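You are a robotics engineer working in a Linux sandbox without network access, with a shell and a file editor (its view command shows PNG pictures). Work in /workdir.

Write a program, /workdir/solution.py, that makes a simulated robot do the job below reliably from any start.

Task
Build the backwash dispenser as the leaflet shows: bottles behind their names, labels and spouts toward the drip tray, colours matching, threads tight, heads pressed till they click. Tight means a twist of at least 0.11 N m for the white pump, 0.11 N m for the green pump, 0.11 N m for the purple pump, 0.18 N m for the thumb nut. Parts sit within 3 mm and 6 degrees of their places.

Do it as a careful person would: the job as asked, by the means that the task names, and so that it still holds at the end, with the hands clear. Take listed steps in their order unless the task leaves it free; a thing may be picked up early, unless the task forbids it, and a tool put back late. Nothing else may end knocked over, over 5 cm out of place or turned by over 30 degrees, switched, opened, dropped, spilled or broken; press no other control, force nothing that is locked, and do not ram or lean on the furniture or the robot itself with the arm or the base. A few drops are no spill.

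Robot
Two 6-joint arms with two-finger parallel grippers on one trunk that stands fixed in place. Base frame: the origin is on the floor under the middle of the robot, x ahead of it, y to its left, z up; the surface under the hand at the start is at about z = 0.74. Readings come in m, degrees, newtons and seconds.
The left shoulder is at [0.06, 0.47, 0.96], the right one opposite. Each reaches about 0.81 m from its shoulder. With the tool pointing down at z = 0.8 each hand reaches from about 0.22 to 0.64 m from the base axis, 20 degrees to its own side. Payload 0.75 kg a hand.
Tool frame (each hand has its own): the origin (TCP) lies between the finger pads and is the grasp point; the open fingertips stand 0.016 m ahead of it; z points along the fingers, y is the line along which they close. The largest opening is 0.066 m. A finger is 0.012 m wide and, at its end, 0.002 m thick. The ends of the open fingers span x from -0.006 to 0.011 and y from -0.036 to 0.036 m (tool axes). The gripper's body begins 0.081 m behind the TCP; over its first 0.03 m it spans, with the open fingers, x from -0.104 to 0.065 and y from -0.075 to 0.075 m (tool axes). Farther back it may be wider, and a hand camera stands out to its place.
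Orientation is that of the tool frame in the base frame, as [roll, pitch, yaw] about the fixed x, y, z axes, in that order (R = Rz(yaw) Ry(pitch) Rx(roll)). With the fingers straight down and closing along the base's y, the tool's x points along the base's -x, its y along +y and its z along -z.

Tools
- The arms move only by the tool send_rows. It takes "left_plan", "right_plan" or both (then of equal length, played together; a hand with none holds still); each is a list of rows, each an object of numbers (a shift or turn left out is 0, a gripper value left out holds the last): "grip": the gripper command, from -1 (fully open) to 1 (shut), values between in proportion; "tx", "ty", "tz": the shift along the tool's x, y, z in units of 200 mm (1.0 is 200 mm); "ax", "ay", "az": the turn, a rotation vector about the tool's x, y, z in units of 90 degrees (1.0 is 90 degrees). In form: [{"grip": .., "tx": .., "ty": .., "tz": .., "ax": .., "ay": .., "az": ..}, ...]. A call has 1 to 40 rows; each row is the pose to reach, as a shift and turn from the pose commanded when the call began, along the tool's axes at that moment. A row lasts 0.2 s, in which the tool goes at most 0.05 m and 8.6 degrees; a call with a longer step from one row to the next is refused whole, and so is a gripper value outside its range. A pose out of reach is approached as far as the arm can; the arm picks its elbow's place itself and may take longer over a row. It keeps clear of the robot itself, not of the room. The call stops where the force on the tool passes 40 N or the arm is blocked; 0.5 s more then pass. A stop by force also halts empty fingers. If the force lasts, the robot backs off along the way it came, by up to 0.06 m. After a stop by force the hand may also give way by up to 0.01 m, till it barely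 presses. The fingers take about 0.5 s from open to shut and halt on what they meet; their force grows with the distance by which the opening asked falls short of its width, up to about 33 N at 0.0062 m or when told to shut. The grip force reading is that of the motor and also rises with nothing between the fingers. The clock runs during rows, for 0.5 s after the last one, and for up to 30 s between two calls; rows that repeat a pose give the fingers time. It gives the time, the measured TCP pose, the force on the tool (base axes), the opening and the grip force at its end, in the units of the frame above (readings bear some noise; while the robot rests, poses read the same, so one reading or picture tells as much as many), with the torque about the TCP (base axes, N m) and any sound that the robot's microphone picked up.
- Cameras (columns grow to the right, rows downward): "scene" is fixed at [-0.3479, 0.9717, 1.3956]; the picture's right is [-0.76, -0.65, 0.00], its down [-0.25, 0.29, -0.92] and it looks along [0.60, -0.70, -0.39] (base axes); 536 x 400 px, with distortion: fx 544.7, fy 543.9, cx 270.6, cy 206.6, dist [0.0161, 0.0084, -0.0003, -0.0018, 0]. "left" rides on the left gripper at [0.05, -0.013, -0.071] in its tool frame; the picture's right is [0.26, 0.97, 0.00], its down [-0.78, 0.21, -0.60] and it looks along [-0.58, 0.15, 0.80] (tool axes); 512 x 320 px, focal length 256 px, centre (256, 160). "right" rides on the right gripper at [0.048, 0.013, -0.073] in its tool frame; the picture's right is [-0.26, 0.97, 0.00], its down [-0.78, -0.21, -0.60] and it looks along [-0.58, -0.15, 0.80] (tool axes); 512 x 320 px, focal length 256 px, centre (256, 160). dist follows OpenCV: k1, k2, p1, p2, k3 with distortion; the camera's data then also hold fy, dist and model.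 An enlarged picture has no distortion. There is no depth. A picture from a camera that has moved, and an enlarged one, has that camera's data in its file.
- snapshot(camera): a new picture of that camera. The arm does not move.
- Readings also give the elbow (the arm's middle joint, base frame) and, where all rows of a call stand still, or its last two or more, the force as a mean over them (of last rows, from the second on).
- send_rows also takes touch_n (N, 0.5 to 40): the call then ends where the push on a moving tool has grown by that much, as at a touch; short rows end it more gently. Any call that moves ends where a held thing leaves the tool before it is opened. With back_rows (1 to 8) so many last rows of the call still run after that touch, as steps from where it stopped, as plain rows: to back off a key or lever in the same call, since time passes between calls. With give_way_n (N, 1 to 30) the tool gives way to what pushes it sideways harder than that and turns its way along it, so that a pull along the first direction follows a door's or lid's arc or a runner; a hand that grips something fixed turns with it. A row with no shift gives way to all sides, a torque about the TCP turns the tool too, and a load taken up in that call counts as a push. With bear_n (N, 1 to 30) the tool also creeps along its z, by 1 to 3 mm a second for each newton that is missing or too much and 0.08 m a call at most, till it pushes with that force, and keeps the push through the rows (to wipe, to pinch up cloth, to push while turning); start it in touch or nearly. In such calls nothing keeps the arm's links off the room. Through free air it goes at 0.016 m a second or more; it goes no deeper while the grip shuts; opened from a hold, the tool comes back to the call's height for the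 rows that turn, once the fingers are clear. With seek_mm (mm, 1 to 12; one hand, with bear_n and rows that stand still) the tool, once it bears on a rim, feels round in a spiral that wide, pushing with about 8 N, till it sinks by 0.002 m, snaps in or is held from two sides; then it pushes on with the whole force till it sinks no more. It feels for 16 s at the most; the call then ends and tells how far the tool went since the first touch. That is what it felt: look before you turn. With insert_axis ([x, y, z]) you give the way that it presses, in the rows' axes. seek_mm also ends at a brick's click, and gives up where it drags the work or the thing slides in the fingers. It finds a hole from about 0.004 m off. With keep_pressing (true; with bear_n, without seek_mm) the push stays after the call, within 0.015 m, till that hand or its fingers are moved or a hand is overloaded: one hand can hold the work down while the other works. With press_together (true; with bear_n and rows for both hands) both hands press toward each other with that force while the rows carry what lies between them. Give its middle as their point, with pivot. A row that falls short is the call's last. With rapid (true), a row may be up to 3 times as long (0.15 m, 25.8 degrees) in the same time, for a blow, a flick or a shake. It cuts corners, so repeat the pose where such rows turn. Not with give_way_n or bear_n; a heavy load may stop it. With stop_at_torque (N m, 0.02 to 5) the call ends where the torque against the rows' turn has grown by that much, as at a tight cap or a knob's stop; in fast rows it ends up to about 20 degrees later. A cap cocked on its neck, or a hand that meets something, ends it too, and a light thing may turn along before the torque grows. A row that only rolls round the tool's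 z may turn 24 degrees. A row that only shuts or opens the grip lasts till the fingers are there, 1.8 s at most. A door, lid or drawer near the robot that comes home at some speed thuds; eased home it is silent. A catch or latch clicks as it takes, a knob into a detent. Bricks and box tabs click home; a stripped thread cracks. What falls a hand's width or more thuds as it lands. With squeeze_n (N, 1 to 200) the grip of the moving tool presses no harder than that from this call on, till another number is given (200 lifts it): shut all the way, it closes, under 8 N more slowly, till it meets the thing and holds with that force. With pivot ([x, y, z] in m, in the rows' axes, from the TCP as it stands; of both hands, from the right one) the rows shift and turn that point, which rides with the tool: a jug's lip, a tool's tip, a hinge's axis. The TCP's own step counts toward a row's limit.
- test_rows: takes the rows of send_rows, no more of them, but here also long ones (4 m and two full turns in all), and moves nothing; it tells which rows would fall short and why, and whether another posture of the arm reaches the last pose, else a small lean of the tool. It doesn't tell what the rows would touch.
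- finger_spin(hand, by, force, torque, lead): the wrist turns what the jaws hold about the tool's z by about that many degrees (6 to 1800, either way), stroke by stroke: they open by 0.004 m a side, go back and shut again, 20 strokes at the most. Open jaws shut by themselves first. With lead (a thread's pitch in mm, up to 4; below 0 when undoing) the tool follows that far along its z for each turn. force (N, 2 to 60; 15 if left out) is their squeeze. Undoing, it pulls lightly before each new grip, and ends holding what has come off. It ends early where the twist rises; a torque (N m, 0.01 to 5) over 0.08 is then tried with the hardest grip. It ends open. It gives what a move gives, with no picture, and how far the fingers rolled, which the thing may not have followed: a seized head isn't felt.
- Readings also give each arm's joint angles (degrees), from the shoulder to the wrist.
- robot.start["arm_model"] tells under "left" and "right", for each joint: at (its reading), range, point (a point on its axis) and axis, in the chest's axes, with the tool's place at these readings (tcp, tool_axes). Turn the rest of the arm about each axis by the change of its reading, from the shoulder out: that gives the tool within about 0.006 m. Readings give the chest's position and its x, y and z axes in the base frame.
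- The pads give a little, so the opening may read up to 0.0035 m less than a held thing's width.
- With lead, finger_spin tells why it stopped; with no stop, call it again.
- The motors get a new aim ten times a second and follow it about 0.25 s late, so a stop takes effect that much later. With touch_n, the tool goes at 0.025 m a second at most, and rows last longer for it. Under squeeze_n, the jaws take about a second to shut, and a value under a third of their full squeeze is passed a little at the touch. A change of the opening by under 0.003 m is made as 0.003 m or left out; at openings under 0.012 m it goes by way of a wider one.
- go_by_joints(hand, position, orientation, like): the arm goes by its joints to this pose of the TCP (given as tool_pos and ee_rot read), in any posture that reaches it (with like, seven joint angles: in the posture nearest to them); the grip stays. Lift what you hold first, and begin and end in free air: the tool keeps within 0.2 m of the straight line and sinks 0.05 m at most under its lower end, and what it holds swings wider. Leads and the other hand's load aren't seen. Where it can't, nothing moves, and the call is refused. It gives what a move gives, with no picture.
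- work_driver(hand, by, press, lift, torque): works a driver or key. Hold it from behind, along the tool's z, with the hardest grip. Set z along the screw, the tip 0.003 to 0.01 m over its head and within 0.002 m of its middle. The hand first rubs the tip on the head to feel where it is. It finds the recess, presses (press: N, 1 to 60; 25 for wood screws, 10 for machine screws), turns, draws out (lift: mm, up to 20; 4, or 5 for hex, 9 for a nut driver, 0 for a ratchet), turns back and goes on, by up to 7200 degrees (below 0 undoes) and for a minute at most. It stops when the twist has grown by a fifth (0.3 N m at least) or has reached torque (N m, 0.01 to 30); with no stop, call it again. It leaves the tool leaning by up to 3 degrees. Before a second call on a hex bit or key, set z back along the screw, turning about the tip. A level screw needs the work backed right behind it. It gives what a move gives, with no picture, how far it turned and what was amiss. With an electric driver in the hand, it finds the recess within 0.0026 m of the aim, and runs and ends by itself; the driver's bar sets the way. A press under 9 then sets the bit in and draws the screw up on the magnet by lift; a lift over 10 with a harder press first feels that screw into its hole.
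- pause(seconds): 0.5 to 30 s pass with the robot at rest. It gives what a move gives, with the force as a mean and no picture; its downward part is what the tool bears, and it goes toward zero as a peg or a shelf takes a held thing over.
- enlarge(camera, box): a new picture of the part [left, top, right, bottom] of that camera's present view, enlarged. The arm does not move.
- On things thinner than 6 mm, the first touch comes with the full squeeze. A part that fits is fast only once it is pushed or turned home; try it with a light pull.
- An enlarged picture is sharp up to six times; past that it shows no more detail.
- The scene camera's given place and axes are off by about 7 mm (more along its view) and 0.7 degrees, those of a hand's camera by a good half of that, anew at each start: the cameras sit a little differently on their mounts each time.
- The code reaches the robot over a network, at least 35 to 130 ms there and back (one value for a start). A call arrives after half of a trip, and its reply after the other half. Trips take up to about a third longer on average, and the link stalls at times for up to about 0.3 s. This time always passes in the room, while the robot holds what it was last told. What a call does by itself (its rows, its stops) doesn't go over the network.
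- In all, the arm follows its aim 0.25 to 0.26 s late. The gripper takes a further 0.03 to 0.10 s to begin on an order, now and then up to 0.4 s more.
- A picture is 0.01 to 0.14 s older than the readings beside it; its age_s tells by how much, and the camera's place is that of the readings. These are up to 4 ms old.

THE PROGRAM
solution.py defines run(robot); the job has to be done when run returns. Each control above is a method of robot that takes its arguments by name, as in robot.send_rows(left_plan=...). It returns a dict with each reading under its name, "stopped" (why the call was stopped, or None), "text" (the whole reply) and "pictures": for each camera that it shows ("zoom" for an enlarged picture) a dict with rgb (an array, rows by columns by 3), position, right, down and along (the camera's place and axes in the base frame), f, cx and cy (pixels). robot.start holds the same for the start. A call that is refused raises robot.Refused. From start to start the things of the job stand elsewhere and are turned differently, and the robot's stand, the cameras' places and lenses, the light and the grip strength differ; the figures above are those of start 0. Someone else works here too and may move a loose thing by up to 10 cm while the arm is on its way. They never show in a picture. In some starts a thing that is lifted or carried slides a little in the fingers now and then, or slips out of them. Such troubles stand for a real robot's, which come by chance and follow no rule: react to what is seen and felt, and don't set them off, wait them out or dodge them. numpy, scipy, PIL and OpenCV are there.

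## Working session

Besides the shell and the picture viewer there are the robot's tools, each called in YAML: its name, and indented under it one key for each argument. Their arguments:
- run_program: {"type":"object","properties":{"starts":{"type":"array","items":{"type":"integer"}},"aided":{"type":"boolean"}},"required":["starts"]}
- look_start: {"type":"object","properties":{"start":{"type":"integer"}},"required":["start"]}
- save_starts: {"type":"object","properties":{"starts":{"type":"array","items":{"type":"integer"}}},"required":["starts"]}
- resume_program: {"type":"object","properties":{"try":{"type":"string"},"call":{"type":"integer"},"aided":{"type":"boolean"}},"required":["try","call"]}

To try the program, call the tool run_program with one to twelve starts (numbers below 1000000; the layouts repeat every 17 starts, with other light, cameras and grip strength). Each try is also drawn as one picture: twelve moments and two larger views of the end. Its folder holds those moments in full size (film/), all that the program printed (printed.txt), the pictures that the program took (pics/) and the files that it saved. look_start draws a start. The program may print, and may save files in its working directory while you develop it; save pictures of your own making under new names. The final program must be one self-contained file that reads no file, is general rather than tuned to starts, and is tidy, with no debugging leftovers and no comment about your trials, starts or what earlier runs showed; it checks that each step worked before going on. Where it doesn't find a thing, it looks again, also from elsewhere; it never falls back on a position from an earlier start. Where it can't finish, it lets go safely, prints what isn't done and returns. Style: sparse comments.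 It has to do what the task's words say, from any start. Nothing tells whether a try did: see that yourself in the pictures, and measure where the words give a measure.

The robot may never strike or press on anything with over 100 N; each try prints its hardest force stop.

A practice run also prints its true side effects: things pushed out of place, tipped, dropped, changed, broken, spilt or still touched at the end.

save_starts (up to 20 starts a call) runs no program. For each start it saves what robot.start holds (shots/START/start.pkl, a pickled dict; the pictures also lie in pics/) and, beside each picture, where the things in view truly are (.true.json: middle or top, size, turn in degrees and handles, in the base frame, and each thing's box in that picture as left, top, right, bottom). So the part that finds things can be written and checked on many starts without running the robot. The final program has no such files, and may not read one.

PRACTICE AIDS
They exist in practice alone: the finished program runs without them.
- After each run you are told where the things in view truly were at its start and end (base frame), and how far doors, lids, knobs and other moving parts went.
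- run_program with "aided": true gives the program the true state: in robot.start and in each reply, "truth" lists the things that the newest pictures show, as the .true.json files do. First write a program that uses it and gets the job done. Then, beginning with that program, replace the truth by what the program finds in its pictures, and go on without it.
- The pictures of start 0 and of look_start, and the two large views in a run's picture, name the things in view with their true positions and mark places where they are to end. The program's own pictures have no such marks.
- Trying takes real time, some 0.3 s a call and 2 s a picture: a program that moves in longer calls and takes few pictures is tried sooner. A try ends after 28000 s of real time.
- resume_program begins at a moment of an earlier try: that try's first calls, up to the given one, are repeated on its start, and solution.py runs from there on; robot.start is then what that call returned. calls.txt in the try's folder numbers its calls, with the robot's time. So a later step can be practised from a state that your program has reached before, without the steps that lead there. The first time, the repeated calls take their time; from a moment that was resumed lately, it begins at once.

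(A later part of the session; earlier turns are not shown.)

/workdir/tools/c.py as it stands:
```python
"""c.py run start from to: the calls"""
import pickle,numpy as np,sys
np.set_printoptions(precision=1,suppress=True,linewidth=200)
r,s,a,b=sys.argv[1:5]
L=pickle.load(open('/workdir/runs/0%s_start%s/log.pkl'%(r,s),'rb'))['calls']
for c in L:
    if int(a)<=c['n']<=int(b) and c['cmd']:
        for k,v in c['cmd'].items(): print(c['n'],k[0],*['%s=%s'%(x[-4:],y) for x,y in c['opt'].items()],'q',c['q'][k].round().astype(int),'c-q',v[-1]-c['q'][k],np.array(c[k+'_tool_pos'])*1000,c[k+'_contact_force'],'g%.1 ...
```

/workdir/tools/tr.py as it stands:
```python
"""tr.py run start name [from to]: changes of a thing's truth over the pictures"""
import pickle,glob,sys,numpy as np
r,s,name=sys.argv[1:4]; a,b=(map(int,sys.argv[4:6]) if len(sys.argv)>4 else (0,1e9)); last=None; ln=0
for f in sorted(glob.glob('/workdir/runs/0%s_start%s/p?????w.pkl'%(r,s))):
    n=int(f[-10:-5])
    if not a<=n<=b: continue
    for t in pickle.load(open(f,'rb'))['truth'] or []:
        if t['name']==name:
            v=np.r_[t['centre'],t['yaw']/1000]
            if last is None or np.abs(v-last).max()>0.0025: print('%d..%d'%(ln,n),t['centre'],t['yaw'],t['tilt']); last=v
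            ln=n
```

```bash
cd /workdir && cat src/i_hands.py src/j_clear.py
```

```text
# ---------------------------------------------------------------- picking up and putting down

IN_GRIP = spread((2.5, 0.7, 2.5), (2, 5, 2))


def lattice(*reaches):
    """Shifts of up to some mm along each axis."""
    return np.array(list(itertools.product(*[np.arange(-(r // 1.5), r // 1.5 + 1) for r in reaches]))) * 1.5 * MM


def merit(score, fit, part, start):
    """Ranks fits by the edges that they explain, less a little for moving the part."""
    moved = norm(apply(part.T, part.shape.corners) - apply(start, part.shape.corners)).max()
    return (score - 0.5 - 0.3 * np.sqrt(moved)) * np.sqrt(fit.seen.get(part, 0))


class Handling(World):
    def track(self, arm, part, reach):
        """Measures a part that lies close before the hand."""
        wide, others, home, hand, found = arm.picture(), self.bodies(part), part.T, arm.hand.rel, []
        level = [T for _, T in search(wide, part, [home], reach, others, 1.2, 2)]
        for T in [home] + level + sweep([wide], part, [home], lattice(reach, reach, 6), others, 3):
            sag = shift(z=(home - T)[2, 3])
            part.T, arm.hand.rel = sag @ T, sag @ hand
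            for span in (4, 2):
                fit = Fit([wide], [part], {part: looseness(part), arm.hand: spread((1, 1, 2.5), 0.25)}, others, span,
                          {arm.hand: hand})
            X = apply(part.T, part.shape.spots)
            score = fit.score(part) - np.mean((wide.at(wide.tints, X) == BARE) & wide.shows(X, others))
            found.append((merit(score, fit, part, home), score, part.T, arm.hand.rel))
            arm.hand.rel = hand
        _, score, *best = max(found, key=lambda f: f[0])
        self.note = score, fit.seen.get(part, 0), twist(inv(home) @ best[0]), twist(inv(hand) @ best[1])
        part.T, arm.hand.rel = best if score > 0.55 else (home, hand)
        arm.trust_sight()
        return score > 0.55

    def way_out(self, arm, part, T, gap):
        """The shift that takes the hand from T to free air, or else to where it is least cramped."""
        end = self.space(part).way_out(arm, T, gap)[1]
        if end is not None:
            return end[:3, 3] - T[:3, 3]
        inward = unit((arm.shoulder - T[:3, 3]) * (1, 1, 0))
        return self.space(arm=arm).roomiest(arm, T, gap, 20, [
            length * unit(up * EZ + back * inward - T[:3, 2])
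            for length, up, back in itertools.product((0.05, 0.035, 0.02), (0, 1, 5), (0, 0.5, 1.5, 4))])

    def take(self, part, move):
        """Closes the hand on the part; tells whether the part was there."""
        arm = move.arm
        back = self.way_out(arm, part, part.T @ move.grasp, move.gap)
        self.go(arm, arm.joints(shift(*back) @ part.T @ move.grasp))
        if not self.track(arm, part, 12):
            return False
        arm.slide(shift(*0.45 * back) @ part.T @ move.grasp, gap=move.gap, rest=1)
        if self.track(arm, part, 4):
            arm.slide(part.T @ move.grasp, 0.15)
            arm.settle(part.T @ move.grasp, margins(1.5, 2), tries=3)
            arm.grip(0)
            if abs(arm.gap + 1 - move.width) < 3.5:
                aside = apply(inv(arm.hand.T) @ part.T @ move.grasp, (PAD * MM, 0, 8 * MM))[1]
                part.T = shift(*-aside * arm.hand.T[:3, 1]) @ part.T
                self.hold(arm, part)
                return True
            arm.grip(move.gap)
        arm.slide(shift(*back) @ part.T @ move.grasp)
        arm.grip(WIDEST)
        return False

    def hold(self, arm, part):
        arm.pinch.rel = shift(PAD * MM, 0, 8 * MM)
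        part.attach(arm.pinch)
        arm.held, arm.width = part, arm.gap
        arm.origin = None if part.fallen else part.T, inv(arm.load)

    def lift(self, arm, height):
        """Raises the part; a bottle that lay on its side swings down in the fingers meanwhile."""
        for step in 5 * [0.026] if arm.held.kind == 'bottle' and tilt_of(arm.held.T) > 45 else [height]:
            slants = [(0, 0), *itertools.product(() if self.depth_in_seat(arm.held) else (0.3, 0.7), range(0, 360, 45))]
            shifts = [step * apply(turn(EZ, way), (slant, 0, 1)) for slant, way in slants]
            arm.slide(shift(*self.space(arm=arm).roomiest(arm, arm.hand.T, int(arm.gap), 3, shifts)) @ arm.hand.T, 0.2)
            self.measure(arm)

    def best_fit(self, pics, part, node, cov, poses):
        """Fits the part, by moving the node, from where it is and from other poses; keeps the best and gives its score."""
        home, start, others, found = node.rel, part.T, self.bodies(part), []
        carrier = inv(start) @ node.T
        for T in [start] + poses:
            node.T = T @ carrier
            fit = Fit(pics, [part], {node: cov}, others, 3)
            score = fit.score(part) if fit.seen.get(part, 0) > min(200 * part.shape.radius, 14) else 0
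            found.append((merit(score + 0.04 * (T is start), fit, part, start), score, node.rel))
        _, score, best = max(found, key=lambda f: f[0])
        self.note = fit.seen.get(part, 0), twist(inv(home) @ best), np.sqrt(np.diag(fit.cov(node)))
        node.rel = best if score > 0.55 else home
        return score

    def measure(self, arm, pics=None):
        """Finds how the part sits in the fingers, in which it may slide and pivot."""
        pics, part, P = pics or [arm.picture()], arm.held, arm.pinch.T
        poses = [P @ turn(EY, a) @ part.rel for a in 6 * np.sinh(np.arange(-13, 14) / 5)]
        poses += [part.T @ turn(EZ, a) for a in range(-28, 29, 4) if part.kind in ('head', 'bottle')]
        shifts = apply(frame(P), lattice(12, 0, 12))
        return self.best_fit(pics, part, arm.pinch, IN_GRIP, sweep(pics, part, poses, shifts, self.bodies(part)))

    def carrying(self, arm, T):
        """The hand's pose that has its part at T."""
        return T @ inv(arm.held.T) @ arm.hand.T

    def release(self, arm, onto=None):
        part, arm.held = arm.held, None
        part.attach(onto)
        arm.grip(arm.width + 1 + LET_GO, rows=2)
        return part

    def withdraw(self, arm, part):
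        arm.slide(shift(*self.way_out(arm, part, arm.hand.T, int(arm.gap))) @ arm.hand.T, 0.3)
        arm.grip(WIDEST)

    def put_down(self, arm, goal):
        H = self.carrying(arm, goal)
        H[2, 3] += max(TABLE - apply(H, arm.fingers.shape.corners)[:, 2].min(), 0)
        arm.slide(shift(z=8 * MM) @ H)
        arm.slide(shift(z=-4 * MM) @ H, 0.08, free=False)
        part = self.release(arm)
        part.T = shift(z=goal[2, 3] - part.p[2]) @ part.T
        part.fallen = part.kind != 'pump' and bool(tilt_of(goal) > 45) or part.fallen and part.kind == 'nut'
        if tilt_of(goal) < 45:
            part.T = flat(*part.p, yaw_of(part.T))
        self.withdraw(arm, part)

    def haul(self, arm, target, via=()):
        """Slides what the hand grips along the table, leading the arm by as much as it lags."""
        lead = np.zeros(2)
        for _ in range(5):
            stopped, via = arm.slide(shift(*lead) @ target, 0.12, via, free=False), ()
            short = (target[:3, 3] - arm.hand.p)[:2]
            if stopped or norm(short) < 4 * MM:
                break
            lead = np.clip(lead + 0.9 * short, -0.04, 0.04)
        arm.relax()

    def assembly(self):
        return [b for b in self.things if self.stand in b.chain()]

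    def find_hand(self, arm, loose=(), reach=5):
        """Fits the hand, and the loose nodes, to what its own camera shows of the dispenser."""
        wide, free = arm.picture(), {arm.hand: spread(3, 0.3), **dict(loose)}
        priors = {node: node.rel for node in free}
        for span in (reach, 2.5):
            fit = Fit([wide], self.assembly(), free, self.bodies(), span, priors)
        self.note = twist(inv(priors[arm.hand]) @ arm.hand.rel)
        arm.trust_sight()
        return fit

    def reach_for(self, arm, part, H, gap):
        """Brings the empty hand to a part of the dispenser."""
        back = self.way_out(arm, part, H, gap)
        self.go(arm, arm.joints(shift(*back) @ H))
        self.find_hand(arm, reach=9)
        arm.slide(shift(*0.45 * back) @ H, gap=gap, rest=1)
        self.find_hand(arm)
        arm.slide(H, 0.15)

    def find_stand(self, arm):
        """Fits the hand to the dispenser from afar; where the joints disagree by much, the stand has moved."""
        wide, hand, best = arm.picture(), arm.hand.rel, (0, arm.hand.rel)
        for reach, turns in ((5, 0), (12, 1), (30, 4), (110, 12)):
            poses = [self.stand.T @ turn(EZ, 2 * k) for k in range(-turns, turns + 1)]
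            for _, T in search(wide, self.stand, poses, reach, self.bodies(self.stand), 2 + reach / 40, 1 + (reach > 5)):
                arm.hand.rel = self.stand.T @ inv(T) @ hand
                for span in (6, 3):
                    fit = Fit([wide], self.assembly(), {arm.hand: spread(4, 0.6)}, self.bodies(), span)
                best = max(best, (fit.score(self.stand), arm.hand.rel), key=lambda b: b[0])
                arm.hand.rel = hand
            if best[0] > 0.75:
                break
        moved = hand @ inv(best[1]) @ self.stand.T
        self.note = best[0], twist(inv(self.stand.T) @ moved)
        if best[0] < 0.6:
            return False
        arm.hand.rel = best[1]
        ends = np.array([(0, y * MM, 0) for y in pm(POST)])
        if norm((apply(moved, ends) - apply(self.stand.T, ends))[:, :2]).max() > 6 * MM:
            self.stand.T = flat(*moved[:2, 3], TABLE, yaw_of(moved))
            arm.hand.rel = self.stand.T @ inv(moved) @ hand
        arm.trust_sight()
        return True

    def watch(self, arm, X):
        """Brings the other arm's camera to where it shows the points X and the stand."""
        other, middle, been = self.other(arm), X.mean(0), [self.other(arm).camera.p]
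        S = apply(self.stand.T @ shift(z=2 * MM), self.stand.shape.edges[::40, :3])
        weights = np.r_[np.full(len(X), 1 / len(X)), np.full(len(S), 0.7 / len(S))]

        def aside(Q, C):
            d = C[:, :3, 3] - middle
            new = np.all([norm(C[:, :3, 3] - p) > 0.08 for p in been], axis=0)
            return new * (d[:, 1] * other.side > 0.1) * np.clip(1.6 - unit(d)[:, 2], 0, 1)
        self.parked = []
        for _ in range(3):
            self.travel(other, self.vantage(other, np.r_[X, S], weights, [middle, (middle + self.stand.p) / 2],
                                            (0.3, 0.36, 0.45), self.things + [arm.fingers, arm.body], 0.33, aside)[1])
            if self.find_stand(other):
                return
            been.append(other.camera.p)
        raise Trouble('the stand is not where it was')

    def sight(self, arm, part, seat):
        """Fits both hands, a part and what it is to sit on to both cameras' pictures."""
        other, fixed = self.other(arm), [b for b in self.assembly() if b is not part]
        X = np.r_[apply(part.T, part.shape.corners), apply(seat.T, part.shape.corners * (1.3, 1.1, 0.1))]
        wide = other.picture()
        pics = [arm.picture(), wide] + other.enlarge(wide, X, 5)
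        free = {arm.hand: spread(2, 0.3), other.hand: spread(1.5, 0.3)}
        if seat.parent is not self.stand:
            free[seat.parent] = spread((0.5, 0.5, 0.05), 0.02)
        priors = {node: node.rel for node in free}
        Fit(pics, fixed, free, self.bodies(), 6)
        if arm.held:
            free[arm.pinch] = IN_GRIP
            self.measure(arm, pics)
        else:
            free[part] = spread(2, (2, 2, 0.01 if part.kind in ROUND else 2))
            turned = [seat.T @ turn(EZ, a) for a in (range(-30, 31, 3) if part.kind == 'head' else [0])]
            poses = sweep(pics, part, [part.T] + turned, lattice(6, 9, 6), self.bodies(part))
            self.best_fit(pics, part, part, free[part], [seat.T] + poses)
        fit = Fit(pics, fixed + [part], free, self.bodies(), 2, priors)
        for each in self.arms:
            each.trust_sight()
        return fit.score(part)


# ---------------------------------------------------------------- fetching parts

SLOT = dict(white=PITCH, green=0, purple=-PITCH)
RISE = dict(tray=0.035, grid=0.04, bottle=0.06, bar=0.045, nut=0.04, pump=0.125, head=0.035)
COLLAR_Z, HEAD_Z = 122.2, 29.0


def swerve(start, goals):
    """A cost for turning a part more than it has to be."""
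    turns = np.array([norm(rvec(inv(start) @ T)) for T in goals])
    return (turns - turns.min()) / 2.5


def footprint(body, T):
    """The room that a body takes up as it is lifted."""
    return [Node(shift(z=z * MM) @ T, None, body.shape) for z in range(6, 45, 6)]


def rides(part, holder):
    """Whether the part's bulk rests on the holder's foot."""
    x, y, z = apply(inv(holder.T) @ part.T, 10 * MM * EZ) / MM
    return part.kind in SMALL and abs(x) < 39 and abs(y) < 99 and z > (21 if part.kind == 'pump' else 16)


class Fetching(Handling):
    def __init__(self, robot):
        super().__init__(robot)
        self.holder_trail = []

    def place(self, part):
        """Where the part belongs."""
        y = SLOT.get(part.colour, 0)
        if part.kind == 'nut':
            y = POST if part is self.all('nut')[0] else -POST
        x, z = dict(tray=(TRAY_X, PLATE), grid=(TRAY_X, PLATE + 4), bottle=(ROW, PLATE), bar=(ROW, BAR_Z),
                    nut=(ROW, BAR_Z + 8), pump=(ROW, COLLAR_Z), head=(ROW, COLLAR_Z + HEAD_Z))[part.kind]
        return self.stand.T @ shift(x * MM, y * MM, z * MM)

    def goals(self, part):
        step = dict(bottle=360, head=360, nut=10, pump=10).get(part.kind, 180)
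        return [self.place(part) @ turn(EZ, yaw) for yaw in range(0, 360, step)]

    def stops(self, part, avoid, sideways=False, slack=0):
        """Free places on the table for the part, askew by about so many degrees, and what speaks against each."""
        space, lyings = Space([b for b in self.things if b is not part] + list(avoid), self.bounds), [np.eye(4)]
        if sideways or part.kind == 'pump':
            axis, tilt = part.T[:3, 2], dict(pump=86, bottle=90).get(part.kind, 102)
            lyings = [align(axis, apply(turn(EZ, way) @ turn(EY, tilt), EZ)) @ frame(part.T) @ shift(z=-10 * MM)
                      for way in ([heading(axis)] if abs(axis[2]) < 0.7 else range(0, 360, 45))]
        poses, costs = [], []
        for x, y in itertools.product(np.arange(-0.22, 0, 0.035), np.sinh(np.arange(-7, 8) * 0.25) * 0.16):
            for yaw in range(0, 360, 30):
                lying = untwist(self.chance.normal(0, margins(0, slack))) @ lyings[self.chance.integers(len(lyings))]
                T = self.bench @ flat(x, y, 0, yaw) @ grounded(part.shape, lying)
                C = apply(T, part.shape.corners)
                base = C[part.shape.corners[:, 2] >= 0]
                if self.inland(base).min() > 0.015 and C[:, 0].min() > 0.21:
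                    room = space.room(part.shape, T, 0.05)[0]
                    if room > 12:
                        poses.append(T)
                        costs.append(((50 - room) / 30) ** 2 + max(0.09 - self.inland(base).min(), 0) / 0.04)
        if not poses:
            raise Trouble(f'there is no room to put the {part} down')
        return poses, np.array(costs)

    def plan(self, part, avoid=None):
        """The next move for a part; with bodies to avoid, it is one to a place on the table."""
        planner, goals, rise = Planner(self.arms, part, self.space(part)), self.goals(part), RISE[part.kind]
        toppled = part.kind != 'pump' and tilt_of(part.T) > 25
        move = planner.direct(part.T, goals, rise, extra=swerve(part.T, goals)) if avoid is None and not toppled else None
        if not move or move.cost > 5:
            stops, costs = self.stops(part, avoid or ())
            limit = move.cost - 2.5 if move else np.inf
            move = planner.relay(part.T, stops, costs + swerve(part.T, stops), goals, rise, limit) or move
            if toppled and not move and part.kind in ('bottle', *SMALL):
                move = planner.relay(part.T, *self.stops(part, avoid or (), True), stops[::5], 0.04)
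        return move

    def access(self, part, without=(), extra=()):
        bodies = [b for b in self.things if b is not part and b not in without] + list(extra)
        return Planner(self.arms, part, Space(bodies, self.bounds)).easiest([part.T])

    def in_the_way(self, part, spare):
        """The loose things that keep the hand from the part, and the room that it needs."""
        near = [b for b in self.loose() if b not in (part, spare) and norm(b.middle - part.middle) < 0.28]
        above = [b for b in near if b.kind == 'pump' and part.kind != 'holder'
                 and max(overlap(b, f) for f in footprint(part, part.T)) > 0]
        least, hand = self.access(part, near)
        if not hand:
            raise Trouble(f'the {part} is out of reach')
        if self.access(part, above)[0] < least + 4:
            near = above
        for b in sorted(near, key=lambda b: -b.shape.radius):
            bearable = max(least + 2, 7) if b.kind == 'holder' else least + 4
            if b not in above and self.access(part, [c for c in near if c is not b])[0] < bearable:
                near = [c for c in near if c is not b]
        hand = self.access(part, near)[1]
        return near, [Node(shift(z=-z) @ hand.T, None, hand.shape) for z in (0, 0.02)]

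    def uncover(self, part, avoid=(), depth=0, spare=None):
        blockers, room = self.in_the_way(part, spare) if depth < 3 else ([], [])
        for b in sorted(blockers, key=lambda b: b.kind == 'holder'):
            if b.kind == 'holder':
                self.shift_holder(b, part, [*avoid, *room], depth)
            else:
                self.set_aside(b, [*avoid, *room], depth + 1)

    def holder_moves(self, holder, part):
        """What the holder can sweep, sliding along its length or swinging by one end, and the things in the way."""
        slides = [[about(r * EX, turn(EZ, side * d / r / DEG)) for d in np.arange(0.02, 0.3, 0.02)]
                  for side in pm(1) for r in np.sign(-holder.T[0, 0]) * np.array([100, 0.6, 0.3])]
        swings = [[about(y * EY, turn(EZ, side * a)) for a in range(10, 91, 10)] for side in pm(1) for y in pm(0.04)]
        others = [b for b in self.things if b not in (holder, part) and not rides(b, holder)]
        for way, pushes in zip(slides + swings, [False] * 6 + [not rides(part, holder)] * 4):
            swept = []
            for T in way:
                swept = swept + [Node(holder.T @ T, None, holder.shape)]
                hit = [b for b in others if max(overlap(b, s) for s in swept) > -8]
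                if (any(b.kind not in SMALL or b.parent for b in hit) or self.inland(swept[-1].p) < 0.065
                        or pushes and overlap(part, swept[-1]) > max(overlap(part, holder), -3) + 1):
                    break
                yield swept, hit

    def shift_holder(self, holder, part, avoid, depth):
        """Moves the holder till the part can be reached."""
        planner, best, home = Planner(self.arms, holder, self.space(*self.loose())), (np.inf,), part.T
        riders = [b for b in self.loose() if rides(b, holder)]
        for swept, hit in list(self.holder_moves(holder, part)):
            motion = swept[-1].T @ inv(holder.T)
            part.T = motion @ home if part in riders else home
            cost = self.access(part, self.loose(), swept[-2:])[0] + 1.5 * len(hit) + 0.1 * len(swept)
            part.T = home
            if cost < best[0]:
                move = planner.along([holder.T] + [s.T for s in swept])
                cost += 0.3 * (move.cost if move else 12 + planner.easiest([swept[-1].T], 0)[0])
            best = min(best, (cost, swept, hit, motion), key=lambda b: b[0])
        if best[0] == np.inf:
            raise Trouble(f'the holder cannot be got away from the {part}')
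        _, swept, hit, motion = best
        for b in hit:
            if self.access(b, [c for c in self.loose() if c is not holder])[0] < 20:
                self.set_aside(b, [*avoid, *swept], depth + 1)
        self.uncover(holder, [*avoid, *swept], depth + 1, part)
        touched = [b for b in self.loose() if b is not holder and max(overlap(b, s) for s in swept) > -10]
        self.holder_trail.append(holder.T)
        self.rough.update(touched)
        self.drag(holder, swept[-1].T)
        for b in riders:
            b.T = motion @ b.T
        for b in touched:
            self.inspect(b)

    def drag(self, holder, goal):
        for _ in range(6):
            goal = min((goal, goal @ turn(EZ, 180)), key=lambda T: abs(yaw_of(inv(T) @ holder.T)))
            if norm(holder.p - goal[:3, 3]) < 0.018 and abs(yaw_of(inv(goal) @ holder.T)) < 8:
                return
            planner = Planner(self.arms, holder, self.space(holder))
            moves = [(planner.along([glide(holder.T, goal, share * k / 6) for k in range(7)]), share)
                     for share in (1, 0.75, 0.5, 0.3)]
            move = min(moves, key=lambda m: m[0].cost - 25 * m[1] if m[0] else np.inf)[0]
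            if not move:
                break
            if self.take(holder, move):
                *via, target = [self.carrying(move.arm, glide(holder.T, move.goal, k / 6)) for k in range(1, 7)]
                self.haul(move.arm, target, via)
                self.withdraw(move.arm, self.release(move.arm))
                holder.T = flat(*holder.p[:2], TABLE, yaw_of(holder.T))
            self.inspect(holder)
        raise Trouble('the holder does not go where it should')

    def draw_in(self, bottle):
        """Drags a bottle that has fallen out of reach nearer."""
        planner, best = Planner(self.arms, bottle, self.space(bottle)), (np.inf, None)
        raised, lower = shift(z=TABLE + 0.08 - bottle.p[2]) @ bottle.T, shift(z=-0.025)
        for bearing, length in itertools.product(range(-60, 61, 15), (0.05, 0.08)):
            step = apply(turn(EZ, bearing), -length * EX)
            way = [shift(*share * step) @ raised for share in (0, 0.5, 1)]
            if min(planner.space.room(bottle.shape, T)[0] for T in way) > 5 and (move := planner.along([bottle.T] + way)):
                cost = move.cost + min(planner.easiest([lower @ move.goal])[0], 40) + 100 * step[0]
                best = min(best, (cost, move), key=lambda b: b[0])
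        move = best[1]
        if move and self.take(bottle, move):
            *via, end = [T @ move.grasp for T in (raised, move.goal, lower @ move.goal)]
            move.arm.slide(end, 0.12, via, free=False)
            self.withdraw(move.arm, self.release(move.arm))
            self.lose(bottle)
            self.regain()
            self.inspect(bottle)

    def fetch(self, part, avoid=None, depth=0):
        """Lifts the part for its next move, which it returns."""
        for _ in range(5):
            self.regain()
            if part in self.rough or part.fallen:
                self.inspect(part)
            if part.kind == 'bottle' and tilt_of(part.T) > 45 and self.access(part, self.loose())[0] > 20:
                self.draw_in(part)
            if part.kind == 'bottle' and tilt_of(part.T) < 25 and not self.seek_label(part):
                part.T, part.faces, avoid = part.T @ turn(EZ, 90 * min(part.faces)), {0, 1, 2, 3}, avoid or ()
            self.uncover(part, avoid or (), depth)
            move = self.plan(part, avoid)
            if move and self.take(part, move):
                self.lift(move.arm, max(self.depth_in_seat(part), 0.05))
                return move
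            self.rough.add(part)
        raise Trouble(f'the {part} cannot be picked up')

    def depth_in_seat(self, part):
        """How far the part has to rise to be clear of its seat."""
        d = part.p - self.place(part)[:3, 3]
        return max(RISE[part.kind] - d[2], 0) if norm(d[:2]) < 0.03 else 0

    def carry(self, arm, goal, grasp, rise, choice):
        """Takes the held part to some height over the goal, or over another of a choice if it has slid in the fingers."""
        for attempt in range(3):
            if goal is None or (np.abs(twist(grasp @ arm.load)) > margins(6, 6)).any():
                goals, costs = choice()
                planner, ease = Planner(self.arms, arm.held, self.space(arm.held)), shift(z=5 * MM)
                cost, hand = planner.easiest(ease @ goals, rise - 5 * MM, costs + swerve(arm.held.T, goals))
                if cost > 40:
                    return None
                goal, grasp = inv(ease) @ hand.T @ arm.load, inv(arm.load)
            elif attempt:
                break
            self.go(arm, arm.joints(self.carrying(arm, shift(z=rise) @ goal)), 0.7)
            self.measure(arm)
        return goal

    def lay_down(self, arm, goal=None, grasp=None, avoid=()):
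        part = arm.held
        lying = tilt_of(part.T if goal is None else goal) > 45 and part.kind in ('bottle', *SMALL)
        for sideways, slack in (lying, 0), (lying, 0), (not lying and part.kind in SMALL, 0), (lying, 8), (lying, 20):
            goal = self.carry(arm, goal, grasp, 0.04, lambda: self.stops(part, avoid, sideways, slack))
            if goal is not None:
                self.put_down(arm, goal)
                if slack:
                    part.fallen = True
                    self.lose(part)
                    self.regain()
                return
        raise Trouble(f'the {part} cannot be put down')

    def set_aside(self, part, avoid, depth=0):
        move = self.fetch(part, avoid, depth)
        self.lay_down(move.arm, move.goal, move.grasp, avoid)

    def bring(self, part):
        """Gets the part over its seat; gives the arm that holds it and its goal."""
        for _ in range(6):
            move = self.fetch(part)
            if not move.then:
                move.goal = self.carry(move.arm, move.goal, move.grasp, RISE[part.kind], lambda: (self.goals(part), 0))
                if move.goal is not None:
                    return move.arm, move.goal
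            self.lay_down(move.arm, move.goal, move.grasp)
        raise Trouble(f'no grasp takes the {part} to its place')
```

```bash
cd /workdir && python tools/c.py 44 176 372 392 | cut -c1-220; python tools/tr.py 44 176 'locking bar' 360 420 | tail -20; ls runs/044_start176/p003[89]* runs/044_start176/p004[01]*; cat src/c_models.py
```

```text
375 r plan=11 q [ 18 -27 105   1  91   0] c-q [ 0.5 -0.   0.1 -0.9  0.1  0.8] [ 296.5 -391.8 1123.5] [2.1, 1.3, 1.7] g66.0  
376 l plan=27 q [  7  42  88 -49  69 -49] c-q [ 0.2  0.2  0.2  0.5 -0.6  0.1] [526.5 388.9 808. ] [1.1, 0.3, 1.3] g65.9  
378 l plan=7 q [  4  45  88 -51  65 -48] c-q [ 0.1 -0.3  0.4  0.1 -0.2 -0.1] [525.1 365.5 781.8] [0.1, -0.5, 0.7] g57.8  
380 l plan=6 q [  3  47  88 -52  64 -47] c-q [-0.2 -0.3  0.3 -0.3 -1.   0.5] [523.8 350.1 765.2] [-3.8, 0.4, 2.0] g57.8  
381 l plan=1 ze_n=200 q [  3  47  88 -52  63 -47] c-q [-0.2 -0.2  0.2 -0.2 -0.7  0.4] [524.2 350.1 765.1] [-1.9, 0.3, 0.4] g41.6  
382 l plan=10 q [  3  41  89 -50  67 -52] c-q [-0.3 -2.   0.8 -0.  -0.4 -0.2] [523.1 350.2 811. ] [2.6, -0.3, -4.3] g41.6  
384 l plan=24 q [ -35   49   55  -44   57 -102] c-q [ 0.6 -0.  -0.4 -0.9 -0.9 -0.2] [513.6   9.5 900. ] [-9.4, 5.1, -1.9] g42.2  
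386 l plan=2 q [-33  46  60 -52  50 -98] c-q [-0.7 -1.3  1.  -0.1 -0.1  0.3] [531.   17.3 912.5] [-1.8, 2.3, -0.2] g0.0 2 (left hand): the held thing left the tool; the comman 
387 l plan=2 ze_n=200 q [-33  46  60 -53  50 -98] c-q [ 0.  -0.8  0.3  0.4 -0.3  0. ] [531.6  16.8 913.2] [2.4, -1.7, -0.1] g51.6  
388 l plan=8 q [-29  38  69 -54  52 -94] c-q [ 0.2 -1.8  0.6  0.4 -0.2 -0.1] [528.1  59.6 945.4] [6.0, -3.8, -1.1] g51.6  
389 l plan=1 ze_n=200 q [-29  38  69 -54  53 -94] c-q [ 0.2 -1.5  0.5  0.  -0.5  0.1] [527.8  60.3 944.9] [2.6, -2.5, -1.6] g65.6  
390 l plan=10 q [ -21   30   91  -72   32 -121] c-q [ 0.4 -1.2  0.2  0.3 -0.4 -0.6] [573.1 168.1 922.1] [5.1, -1.9, -2.4] g65.6  
0..365 [0.523, 0.305, 0.758] -93.0 0
379..383 [0.521, 0.305, 0.804] -93.0 0
383..385 [0.51, -0.034, 0.883] -95.0 12
385..391 [0.477, -0.066, 0.78] -89.0 137
runs/044_start176/p00383w.pkl
runs/044_start176/p00385w.pkl
runs/044_start176/p00391w.pkl
runs/044_start176/p00392z.pkl
runs/044_start176/p00393z.pkl
runs/044_start176/p00395w.pkl
runs/044_start176/p00396z.pkl
runs/044_start176/p00397z.pkl
runs/044_start176/p00399w.pkl
runs/044_start176/p00401w.pkl
runs/044_start176/p00402z.pkl
runs/044_start176/p00403z.pkl
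runs/044_start176/p00405w.pkl
runs/044_start176/p00406z.pkl
runs/044_start176/p00408w.pkl
runs/044_start176/p00409z.pkl
runs/044_start176/p00410z.pkl
runs/044_start176/p00412w.pkl
runs/044_start176/p00413z.pkl
runs/044_start176/p00415w.pkl
runs/044_start176/p00416z.pkl
runs/044_start176/p00417z.pkl
runs/044_start176/p00419w.pkl


# ---------------------------------------------------------------- the parts and the hand (mm)
# The stand's x points away from the robot, its y to the left. Labels and spouts face -x.

PLATE, ROW, PITCH, POST, TRAY_X = 12.0, 36.0, 70.0, 128.0, -24.0
BAR_Z, STUD_TOP, NECK_TOP = 108.0, 128.0, 136.0


def built(build, *args):
    s = Shape()
    build(s, *args)
    return s.done()


def stand_shape(s):
    s.block(pm(75.85), pm(145.7), (3.7, PLATE), 1.1, pol=1)
    pockets = [(TRAY_X, 0, 23.8, 106.8, 18.3)]
    for y in (-PITCH, 0, PITCH):
        s.rect((-72.3, -55.65), pm(31.4, y), 12.6, pol=-1)
        pockets.append((ROW, y, 27.65, 27.65, 21.2))
    for x, y, width, length, z in pockets:
        s.rect(pm(width, x), pm(length, y), z - 2.6, weight=0.25)
        s.rect(*s.walls(pm(width, x), pm(length, y), (PLATE, z), 2, 2.6), z, weight=0.25)
    for y in (-POST, POST):
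        s.drum(PLATE, BAR_Z, 6.3, at=(ROW, y))
        s.ring(BAR_Z, 6.3, (ROW, y), 1)
        s.drum(BAR_Z, STUD_TOP - 1.5, 2.95, at=(ROW, y))
        s.ring(STUD_TOP, 2.6, (ROW, y), 1, 1.5)


def bottle_shape(s, label):
    s.paint(AMBER, (-14, 0, 14), (-14, 0, 14), 90)
    s.hull([(a * x, b * y, z) for a in (-1, 1) for b in (-1, 1) for w, z in ((26, 0), (26, 92), (22, 96))
            for x, y in ((w, w - 4), (w - 4, w))])
    s.uprights(pm(26.05), pm(26.05), (3, 92), 8.8)
    s.rect(pm(26), pm(26), 0, -1, 3.2, trim=6)
    s.rect(pm(26), pm(26), 94.2, 1, 3.2, trim=6)
    s.drum(96, 124, 12.3)
    s.ring(124, 12.3, up=1)
    s.ring(124, 8.8, pol=1)
    for k, z in ((-1, 17.5), (1, 77.8)) if label else ():
        s.edge((-26, k * 18.3, 17.5), (-26, k * 18.3, 77.8), (0, k, 0), pol=-1)
        s.edge((-26, -18, z), (-26, 18, z), (0, 0, k), pol=-1)


def bar_shape(s):
    s.paint(WHITE, pm(11), (-138, -115, -95, -35, 35, 95, 115, 138), 7)
    s.block(pm(21), pm(144), (0, 8))
    for y, r in ((-PITCH, 13.3), (0, 13.3), (PITCH, 13.3), (-POST, 3.4), (POST, 3.4)):
        s.ring(8, r, (0, y))


def tray_shape(s):
    s.paint(DARK, pm(12), (-98, -75, -40, 0, 40, 75, 98), 9)
    s.box(pm(23), pm(105), (0, 2.5))
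    s.walls(pm(21), pm(103), (0, 16.5), 2)
    s.rect(pm(23.2), pm(105.1), 18.3, 1, 2.7, trim=3)
    s.rect(pm(23.2), pm(105.1), 0, -1, 2.7, weight=0.4, trim=3)
    for k in (-1, 1):
        s.edge((k * 21, -100, 16.5), (k * 21, 100, 16.5), (-k, 0, 1))
        s.edge((-18, k * 103, 16.5), (18, k * 103, 16.5), (0, -k, 1))


def grid_shape(s):
    s.paint(DARK, 0, (-39, -31, 31, 39), 23)
    s.paint(WHITE | DARK, pm(10), (-95, -65, 0, 65, 95), 12)
    s.box(pm(19), pm(101), (0, 14))
    s.rect(pm(19.1), pm(101), 14, 1)
    s.rect(pm(19.1), pm(101), 0, -1, 0.2, weight=0.5)
    for y in (-35, 35):
        s.block(pm(7.5), pm(12, y), (14, 30.3), 3.7, pol=1, weight=2, foot=0.3)
    for x in (-14, -7, 0, 7, 14):
        s.rect(pm(2, x), pm(96.5), 14, pol=1, weight=0.15)


def nut_shape(s):
    s.paint(BRASS, pm(6), pm(6), 11)
    s.drum(4.6, 16.5, 13.7)
    s.drum(0, 4.6, 8, outline=0)
    s.ring(17, 13.7, up=1, radius=1.5)
    s.ring(4.6, 13.7, up=-1, weight=0.7)
    s.ring(17, 3.1, weight=2)
    s.ring(0, 3.1, weight=2)
    s.ring(0, 8, up=-1)


def head_shape(s):
    s.paint(OWN, pm(5), pm(5), 12)
    s.paint(OWN, (-20, -26, -32, -37), 0, 15)
    s.drum(14, 19, 12.8)
    s.drum(0, 14, 10.9)
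    s.ring(19, 12.8, up=1, radius=1.4)
    s.ring(14, 12.8, up=-1, weight=0.4)
    s.ring(0, 10.9, up=-1)
    s.rod((-12.5, 0, 15.1), (-39, 0, 15.1), 3.05)
    s.rod((-39, 0, 15.1), (-44.5, 0, 11.5), 3.05)


def pump_shape(s):
    s.paint(OWN, pm(7), pm(7), 11)
    s.paint(WHITE, 0, 0, (-15, -25, -55, -80))
    s.drum(0, 19, 16.7)
    s.ring(19.4, 16.7, up=1, radius=1.1)
    s.ring(0, 16.7, up=-1)
    s.drum(19.4, 29.3, 6.8)
    s.ring(29.3, 6.8, up=1)
    s.drum(29.3, 39.7, 4.1)
    s.ring(40.1, 4.1, up=1, radius=0.7)
    s.drum(-24, 0, 7.55)
    s.drum(-36, -24, 2.7, 7.55)
    s.drum(-98, -36, 2.7)
    s.ring(-99, 2.7, up=-1, radius=1.5)


def holder_shape(s):
    s.paint(WOOD, pm(11), pm(31), 109)
    s.paint(WOOD, 0, pm(91), (35, 80))
    s.block(pm(35), pm(95), (0, 9.3), weight=0.6)
    s.block(pm(21.8), pm(94.3), (105.2, 113))
    for y in (pm(3.7, -90.6), pm(3.7, 90.6)):
        s.box(pm(21.8), y, (9.3, 105.2))
        s.uprights(pm(21.8), y, (9.3, 105.2))
    for y in (-62, 0, 62):
        s.ring(113, 8.3, (0, y))


def rest_shape(s):
    s.box(pm(8), pm(105), (0, 12))
    for y in (-99, 99):
        s.box(pm(30), pm(6, y), (0, 14))


def leaflet_shape(s):
    s.paint(WHITE, 8, (-190, -15, 20, 190), 14)
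    s.hull([(x, y, z) for y in pm(210) for x, z in ((0, 0), (193, 0), (153, 265))])
    up = apply(turn(EY, -60), EX)
    for across, along, pol in ((pm(210), (0, 306), -1), ((-168, -35), (12, 79), 1)):
        for k, y, v in zip((-1, 1), across, along):
            s.edge(y * EY + along[0] * up, y * EY + along[1] * up, k * EY, pol=pol)
            s.edge(across[0] * EY + v * up, across[1] * EY + v * up, k * up, pol=pol)


@functools.lru_cache
def finger_shape(gap, grow=0.0):
    s = Shape()
    for k in (1, -1):
        def slab(x, y, z):
            return [(u + a, k * (gap / 2 + v + b), z) for u, a in zip(x, pm(grow)) for v, b in zip(y, pm(grow))]
        tip, root = slab((-0.7, 9.1), (0, 2.1), 15.6 + grow), slab((-20.9, 20.3), (5.6, 26.4), -40)
        s.hull(tip + root)
        s.hull(root + slab((-28, 28), (5.6, 28), -50) + slab((-22, 22), (5.6, 26), -73))
        s.edge(tip[0], tip[2], (0, -k, 1), pol=1, weight=2)
        s.edge(tip[0], root[0], (-1, -k, 0), pol=1)
        s.edge(tip[3], root[3], (1, k, 0), pol=1)
    return s.done()


@functools.lru_cache
def hand_shape(gap, side):
    """The hand, with its body a little too large; without a gap, the body alone."""
    s = Shape()
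    s.hulls = [] if gap is None else list(finger_shape(gap).hulls)
    s.box(pm(23), pm(77), (-103, -73))
    s.hull([(x, y, z) for y in pm(24) for x, z in ((-30, -150), (-30, -103), (-97, -84), (-107, -100), (-107, -140))])
    s.hull([(x, y, z) for y in pm(14, -14 * side) for x, z in ((20, -78), (51, -67), (67, -79), (57, -94), (20, -94))])
    s.box(pm(35), pm(36), (-235, -100))
    return s.done()


SHAPES = dict(stand=built(stand_shape), tray=built(tray_shape), grid=built(grid_shape), bar=built(bar_shape),
              bottle=built(bottle_shape, False), labelled=built(bottle_shape, True), nut=built(nut_shape),
              pump=built(pump_shape), head=built(head_shape), holder=built(holder_shape),
              names=built(Shape.box, (-72, -56), pm(102), (12, 12.6)), rest=built(rest_shape), leaflet=built(leaflet_shape))


class Part(Node):
    def __init__(self, kind, T, colour=None):
        super().__init__(T, None, SHAPES[kind])
        self.kind, self.colour = kind, colour
        self.faces = {0, 1, 2, 3}       # where a bottle's label may be
        self.fallen = False             # whether it may lie any way up, and on other things

    def __repr__(self):
        return f'{self.colour} {self.kind}' if self.colour else self.kind
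```

```bash
cd /workdir && cat tools/o.sh; for d in runs/03[0-8]_start* runs/04[2-4]_start*; do if [ -f $d/out.txt ]; then n=$(grep -c "left the tool" $d/out.txt); if [ $n -gt 0 ]; then echo "$d: $(grep -h 'PRINT' $d/out.txt | sed 's/PRINT Trouble: //' | tr '\n' ' ' | cut -c1-260)"; fi; fi; done; ls -d runs/03[0-8]_start* runs/04[2-4]_start* | wc -l; for d in runs/041*; do echo $d $(cat $d/printed.txt | tr '\n' ' ' | cut -c1-200); done
```

```text
#!/bin/bash
# o.sh run start [from] [to] [pattern]: compact log
awk -v a=${3:-0} -v b=${4:-999999} '{ if (match($0,/^\[[0-9]+\]/)) n=substr($0,2,RLENGTH-2)+0; if (n>=a && n<=b) print }' /workdir/runs/0$1_start$2/out.txt | grep -E "${5:-.}" | sed "s/  */ /g; s/\[ /[/g; s/ \]/]/g; s/'//g; s/array//" | cut -c1-${W:-170}
runs/030_start57: [325] the left arm cannot get there. [343] the white bottle slipped out. [430] the left arm finds no place to look from. [507] the left arm finds no place to look from. [507] PRINT Not done: fitting the white bottle, and the steps after it. 
runs/030_start61: [204] the tray does not sit right. [368] the tray does not go in. [491] the grid does not sit right. [499] the grid slipped out. [607] cannot find: [grid]. [717] cannot find: [grid]. [717] PRINT Not done: fitting the grid, and the steps after it. 
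runs/031_start69: [460] the bar slipped out. [1133] the purple pump is out of reach. [1133] the purple pump is out of reach. [1133] the purple pump is out of reach. [1133] the purple pump is out of reach. [1133] PRINT Not done: fitting the purple pump, and the steps after it. 
runs/031_start72: [164] the grid slipped out. [294] cannot find: [grid]. [429] cannot find: [grid]. [559] cannot find: [grid]. [559] PRINT Not done: fitting the grid, and the steps after it. 
runs/032_start101: [147] the grid slipped out. [264] the white bottle slipped out. [397] the green bottle slipped out. [417] the green bottle is out of reach. [420] the green bottle is out of reach. [423] the green bottle is out of reach. [423] PRINT Not done: fitting the green 
runs/032_start87: [355] the green bottle slipped out. 
runs/032_start89: [1102] the fingers miss the white pump. [1363] the purple head does not sit right. 
runs/032_start95: [443] the nut slipped out. [827] the fingers miss the nut. 
runs/033_start104: [1177] the white pump slipped out. 
runs/034_start119: [153] the green pump slipped out. [567] the nut slipped out. 
runs/034_start120: [502] the nut slipped out. [590] the nut does not sit right. [683] the nut does not sit right. [914] the nut is tight but not down. [946] the nut is tight but not down. [977] the nut is tight but not down. [1006] the nut is tight but not down. [1035] the nut i
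runs/034_start131: [281] the green bottle slipped out. 
runs/035_start127: [131] PRINT DROP tray [480.4  20.6 788. ] yaw 18.4 tilt 3.8 [133] the tray slipped out. [142] the tray is out of reach. [195] the left arm was stopped on its way: stopped in row 3 (left hand): the arm was blocked; the commanded pose is now the measured one. [1
runs/035_start130: [140] PRINT DROP tray [452.7 -87.9 785.2] yaw 9.4 tilt 0.3 [142] the tray slipped out. [182] the tray slipped out. [328] PRINT DROP purple bottle [424.3  44.7 790.5] yaw -24.7 tilt 1.3 [330] the purple bottle slipped out. [373] PRINT DROP purple bottle [ 481.8
runs/036_start142: [493] the nut slipped out. [849] the nut is tight but not down. [879] the nut is tight but not down. [907] the nut is tight but not down. [936] the nut is tight but not down. [970] the nut is tight but not down. [1003] the nut is tight but not down. [1053] the
runs/036_start143: [565] the bar slipped out. 
runs/036_start144: [1141] the purple pump slipped out. 
runs/037_start145: [219] the purple bottle slipped out. 
runs/037_start147: [289] the purple bottle slipped out. [726] the nut slipped out. 
runs/038_start158: [269] the tray does not sit right. [388] the purple bottle slipped out. [397] the purple bottle is out of reach. [412] the purple bottle is out of reach. [415] the purple bottle is out of reach. [418] the purple bottle is out of reach. [421] the purple bottle 
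runs/038_start161: [220] the purple bottle slipped out. 
runs/044_start176: [386] the bar slipped out. [519] cannot find: [bar]. [657] cannot find: [bar]. [785] cannot find: [bar]. [911] cannot find: [bar]. [1033] cannot find: [bar]. [1165] cannot find: [bar]. [1165] PRINT Not done: fitting the bar, and the steps after it. 
runs/044_start180: [403] the bar slipped out. 
runs/044_start182: 
86
runs/041_start162
runs/041_start163
runs/041_start164 Trouble: the green head does not sit right.
runs/041_start165 Trouble: the nut slipped out. Trouble: the nut does not sit right. Not done: the fingers slide on the nut at 0.16 N m.
runs/041_start166
runs/041_start167
runs/041_start168 Trouble: cannot find: [grid]. Trouble: cannot find: [grid]. Trouble: cannot find: [grid]. Trouble: cannot find: [grid]. Trouble: cannot find: [grid]. Trouble: cannot find: [grid]. Trouble: cannot find
runs/041_start170
runs/041_start171
runs/041_start172
```

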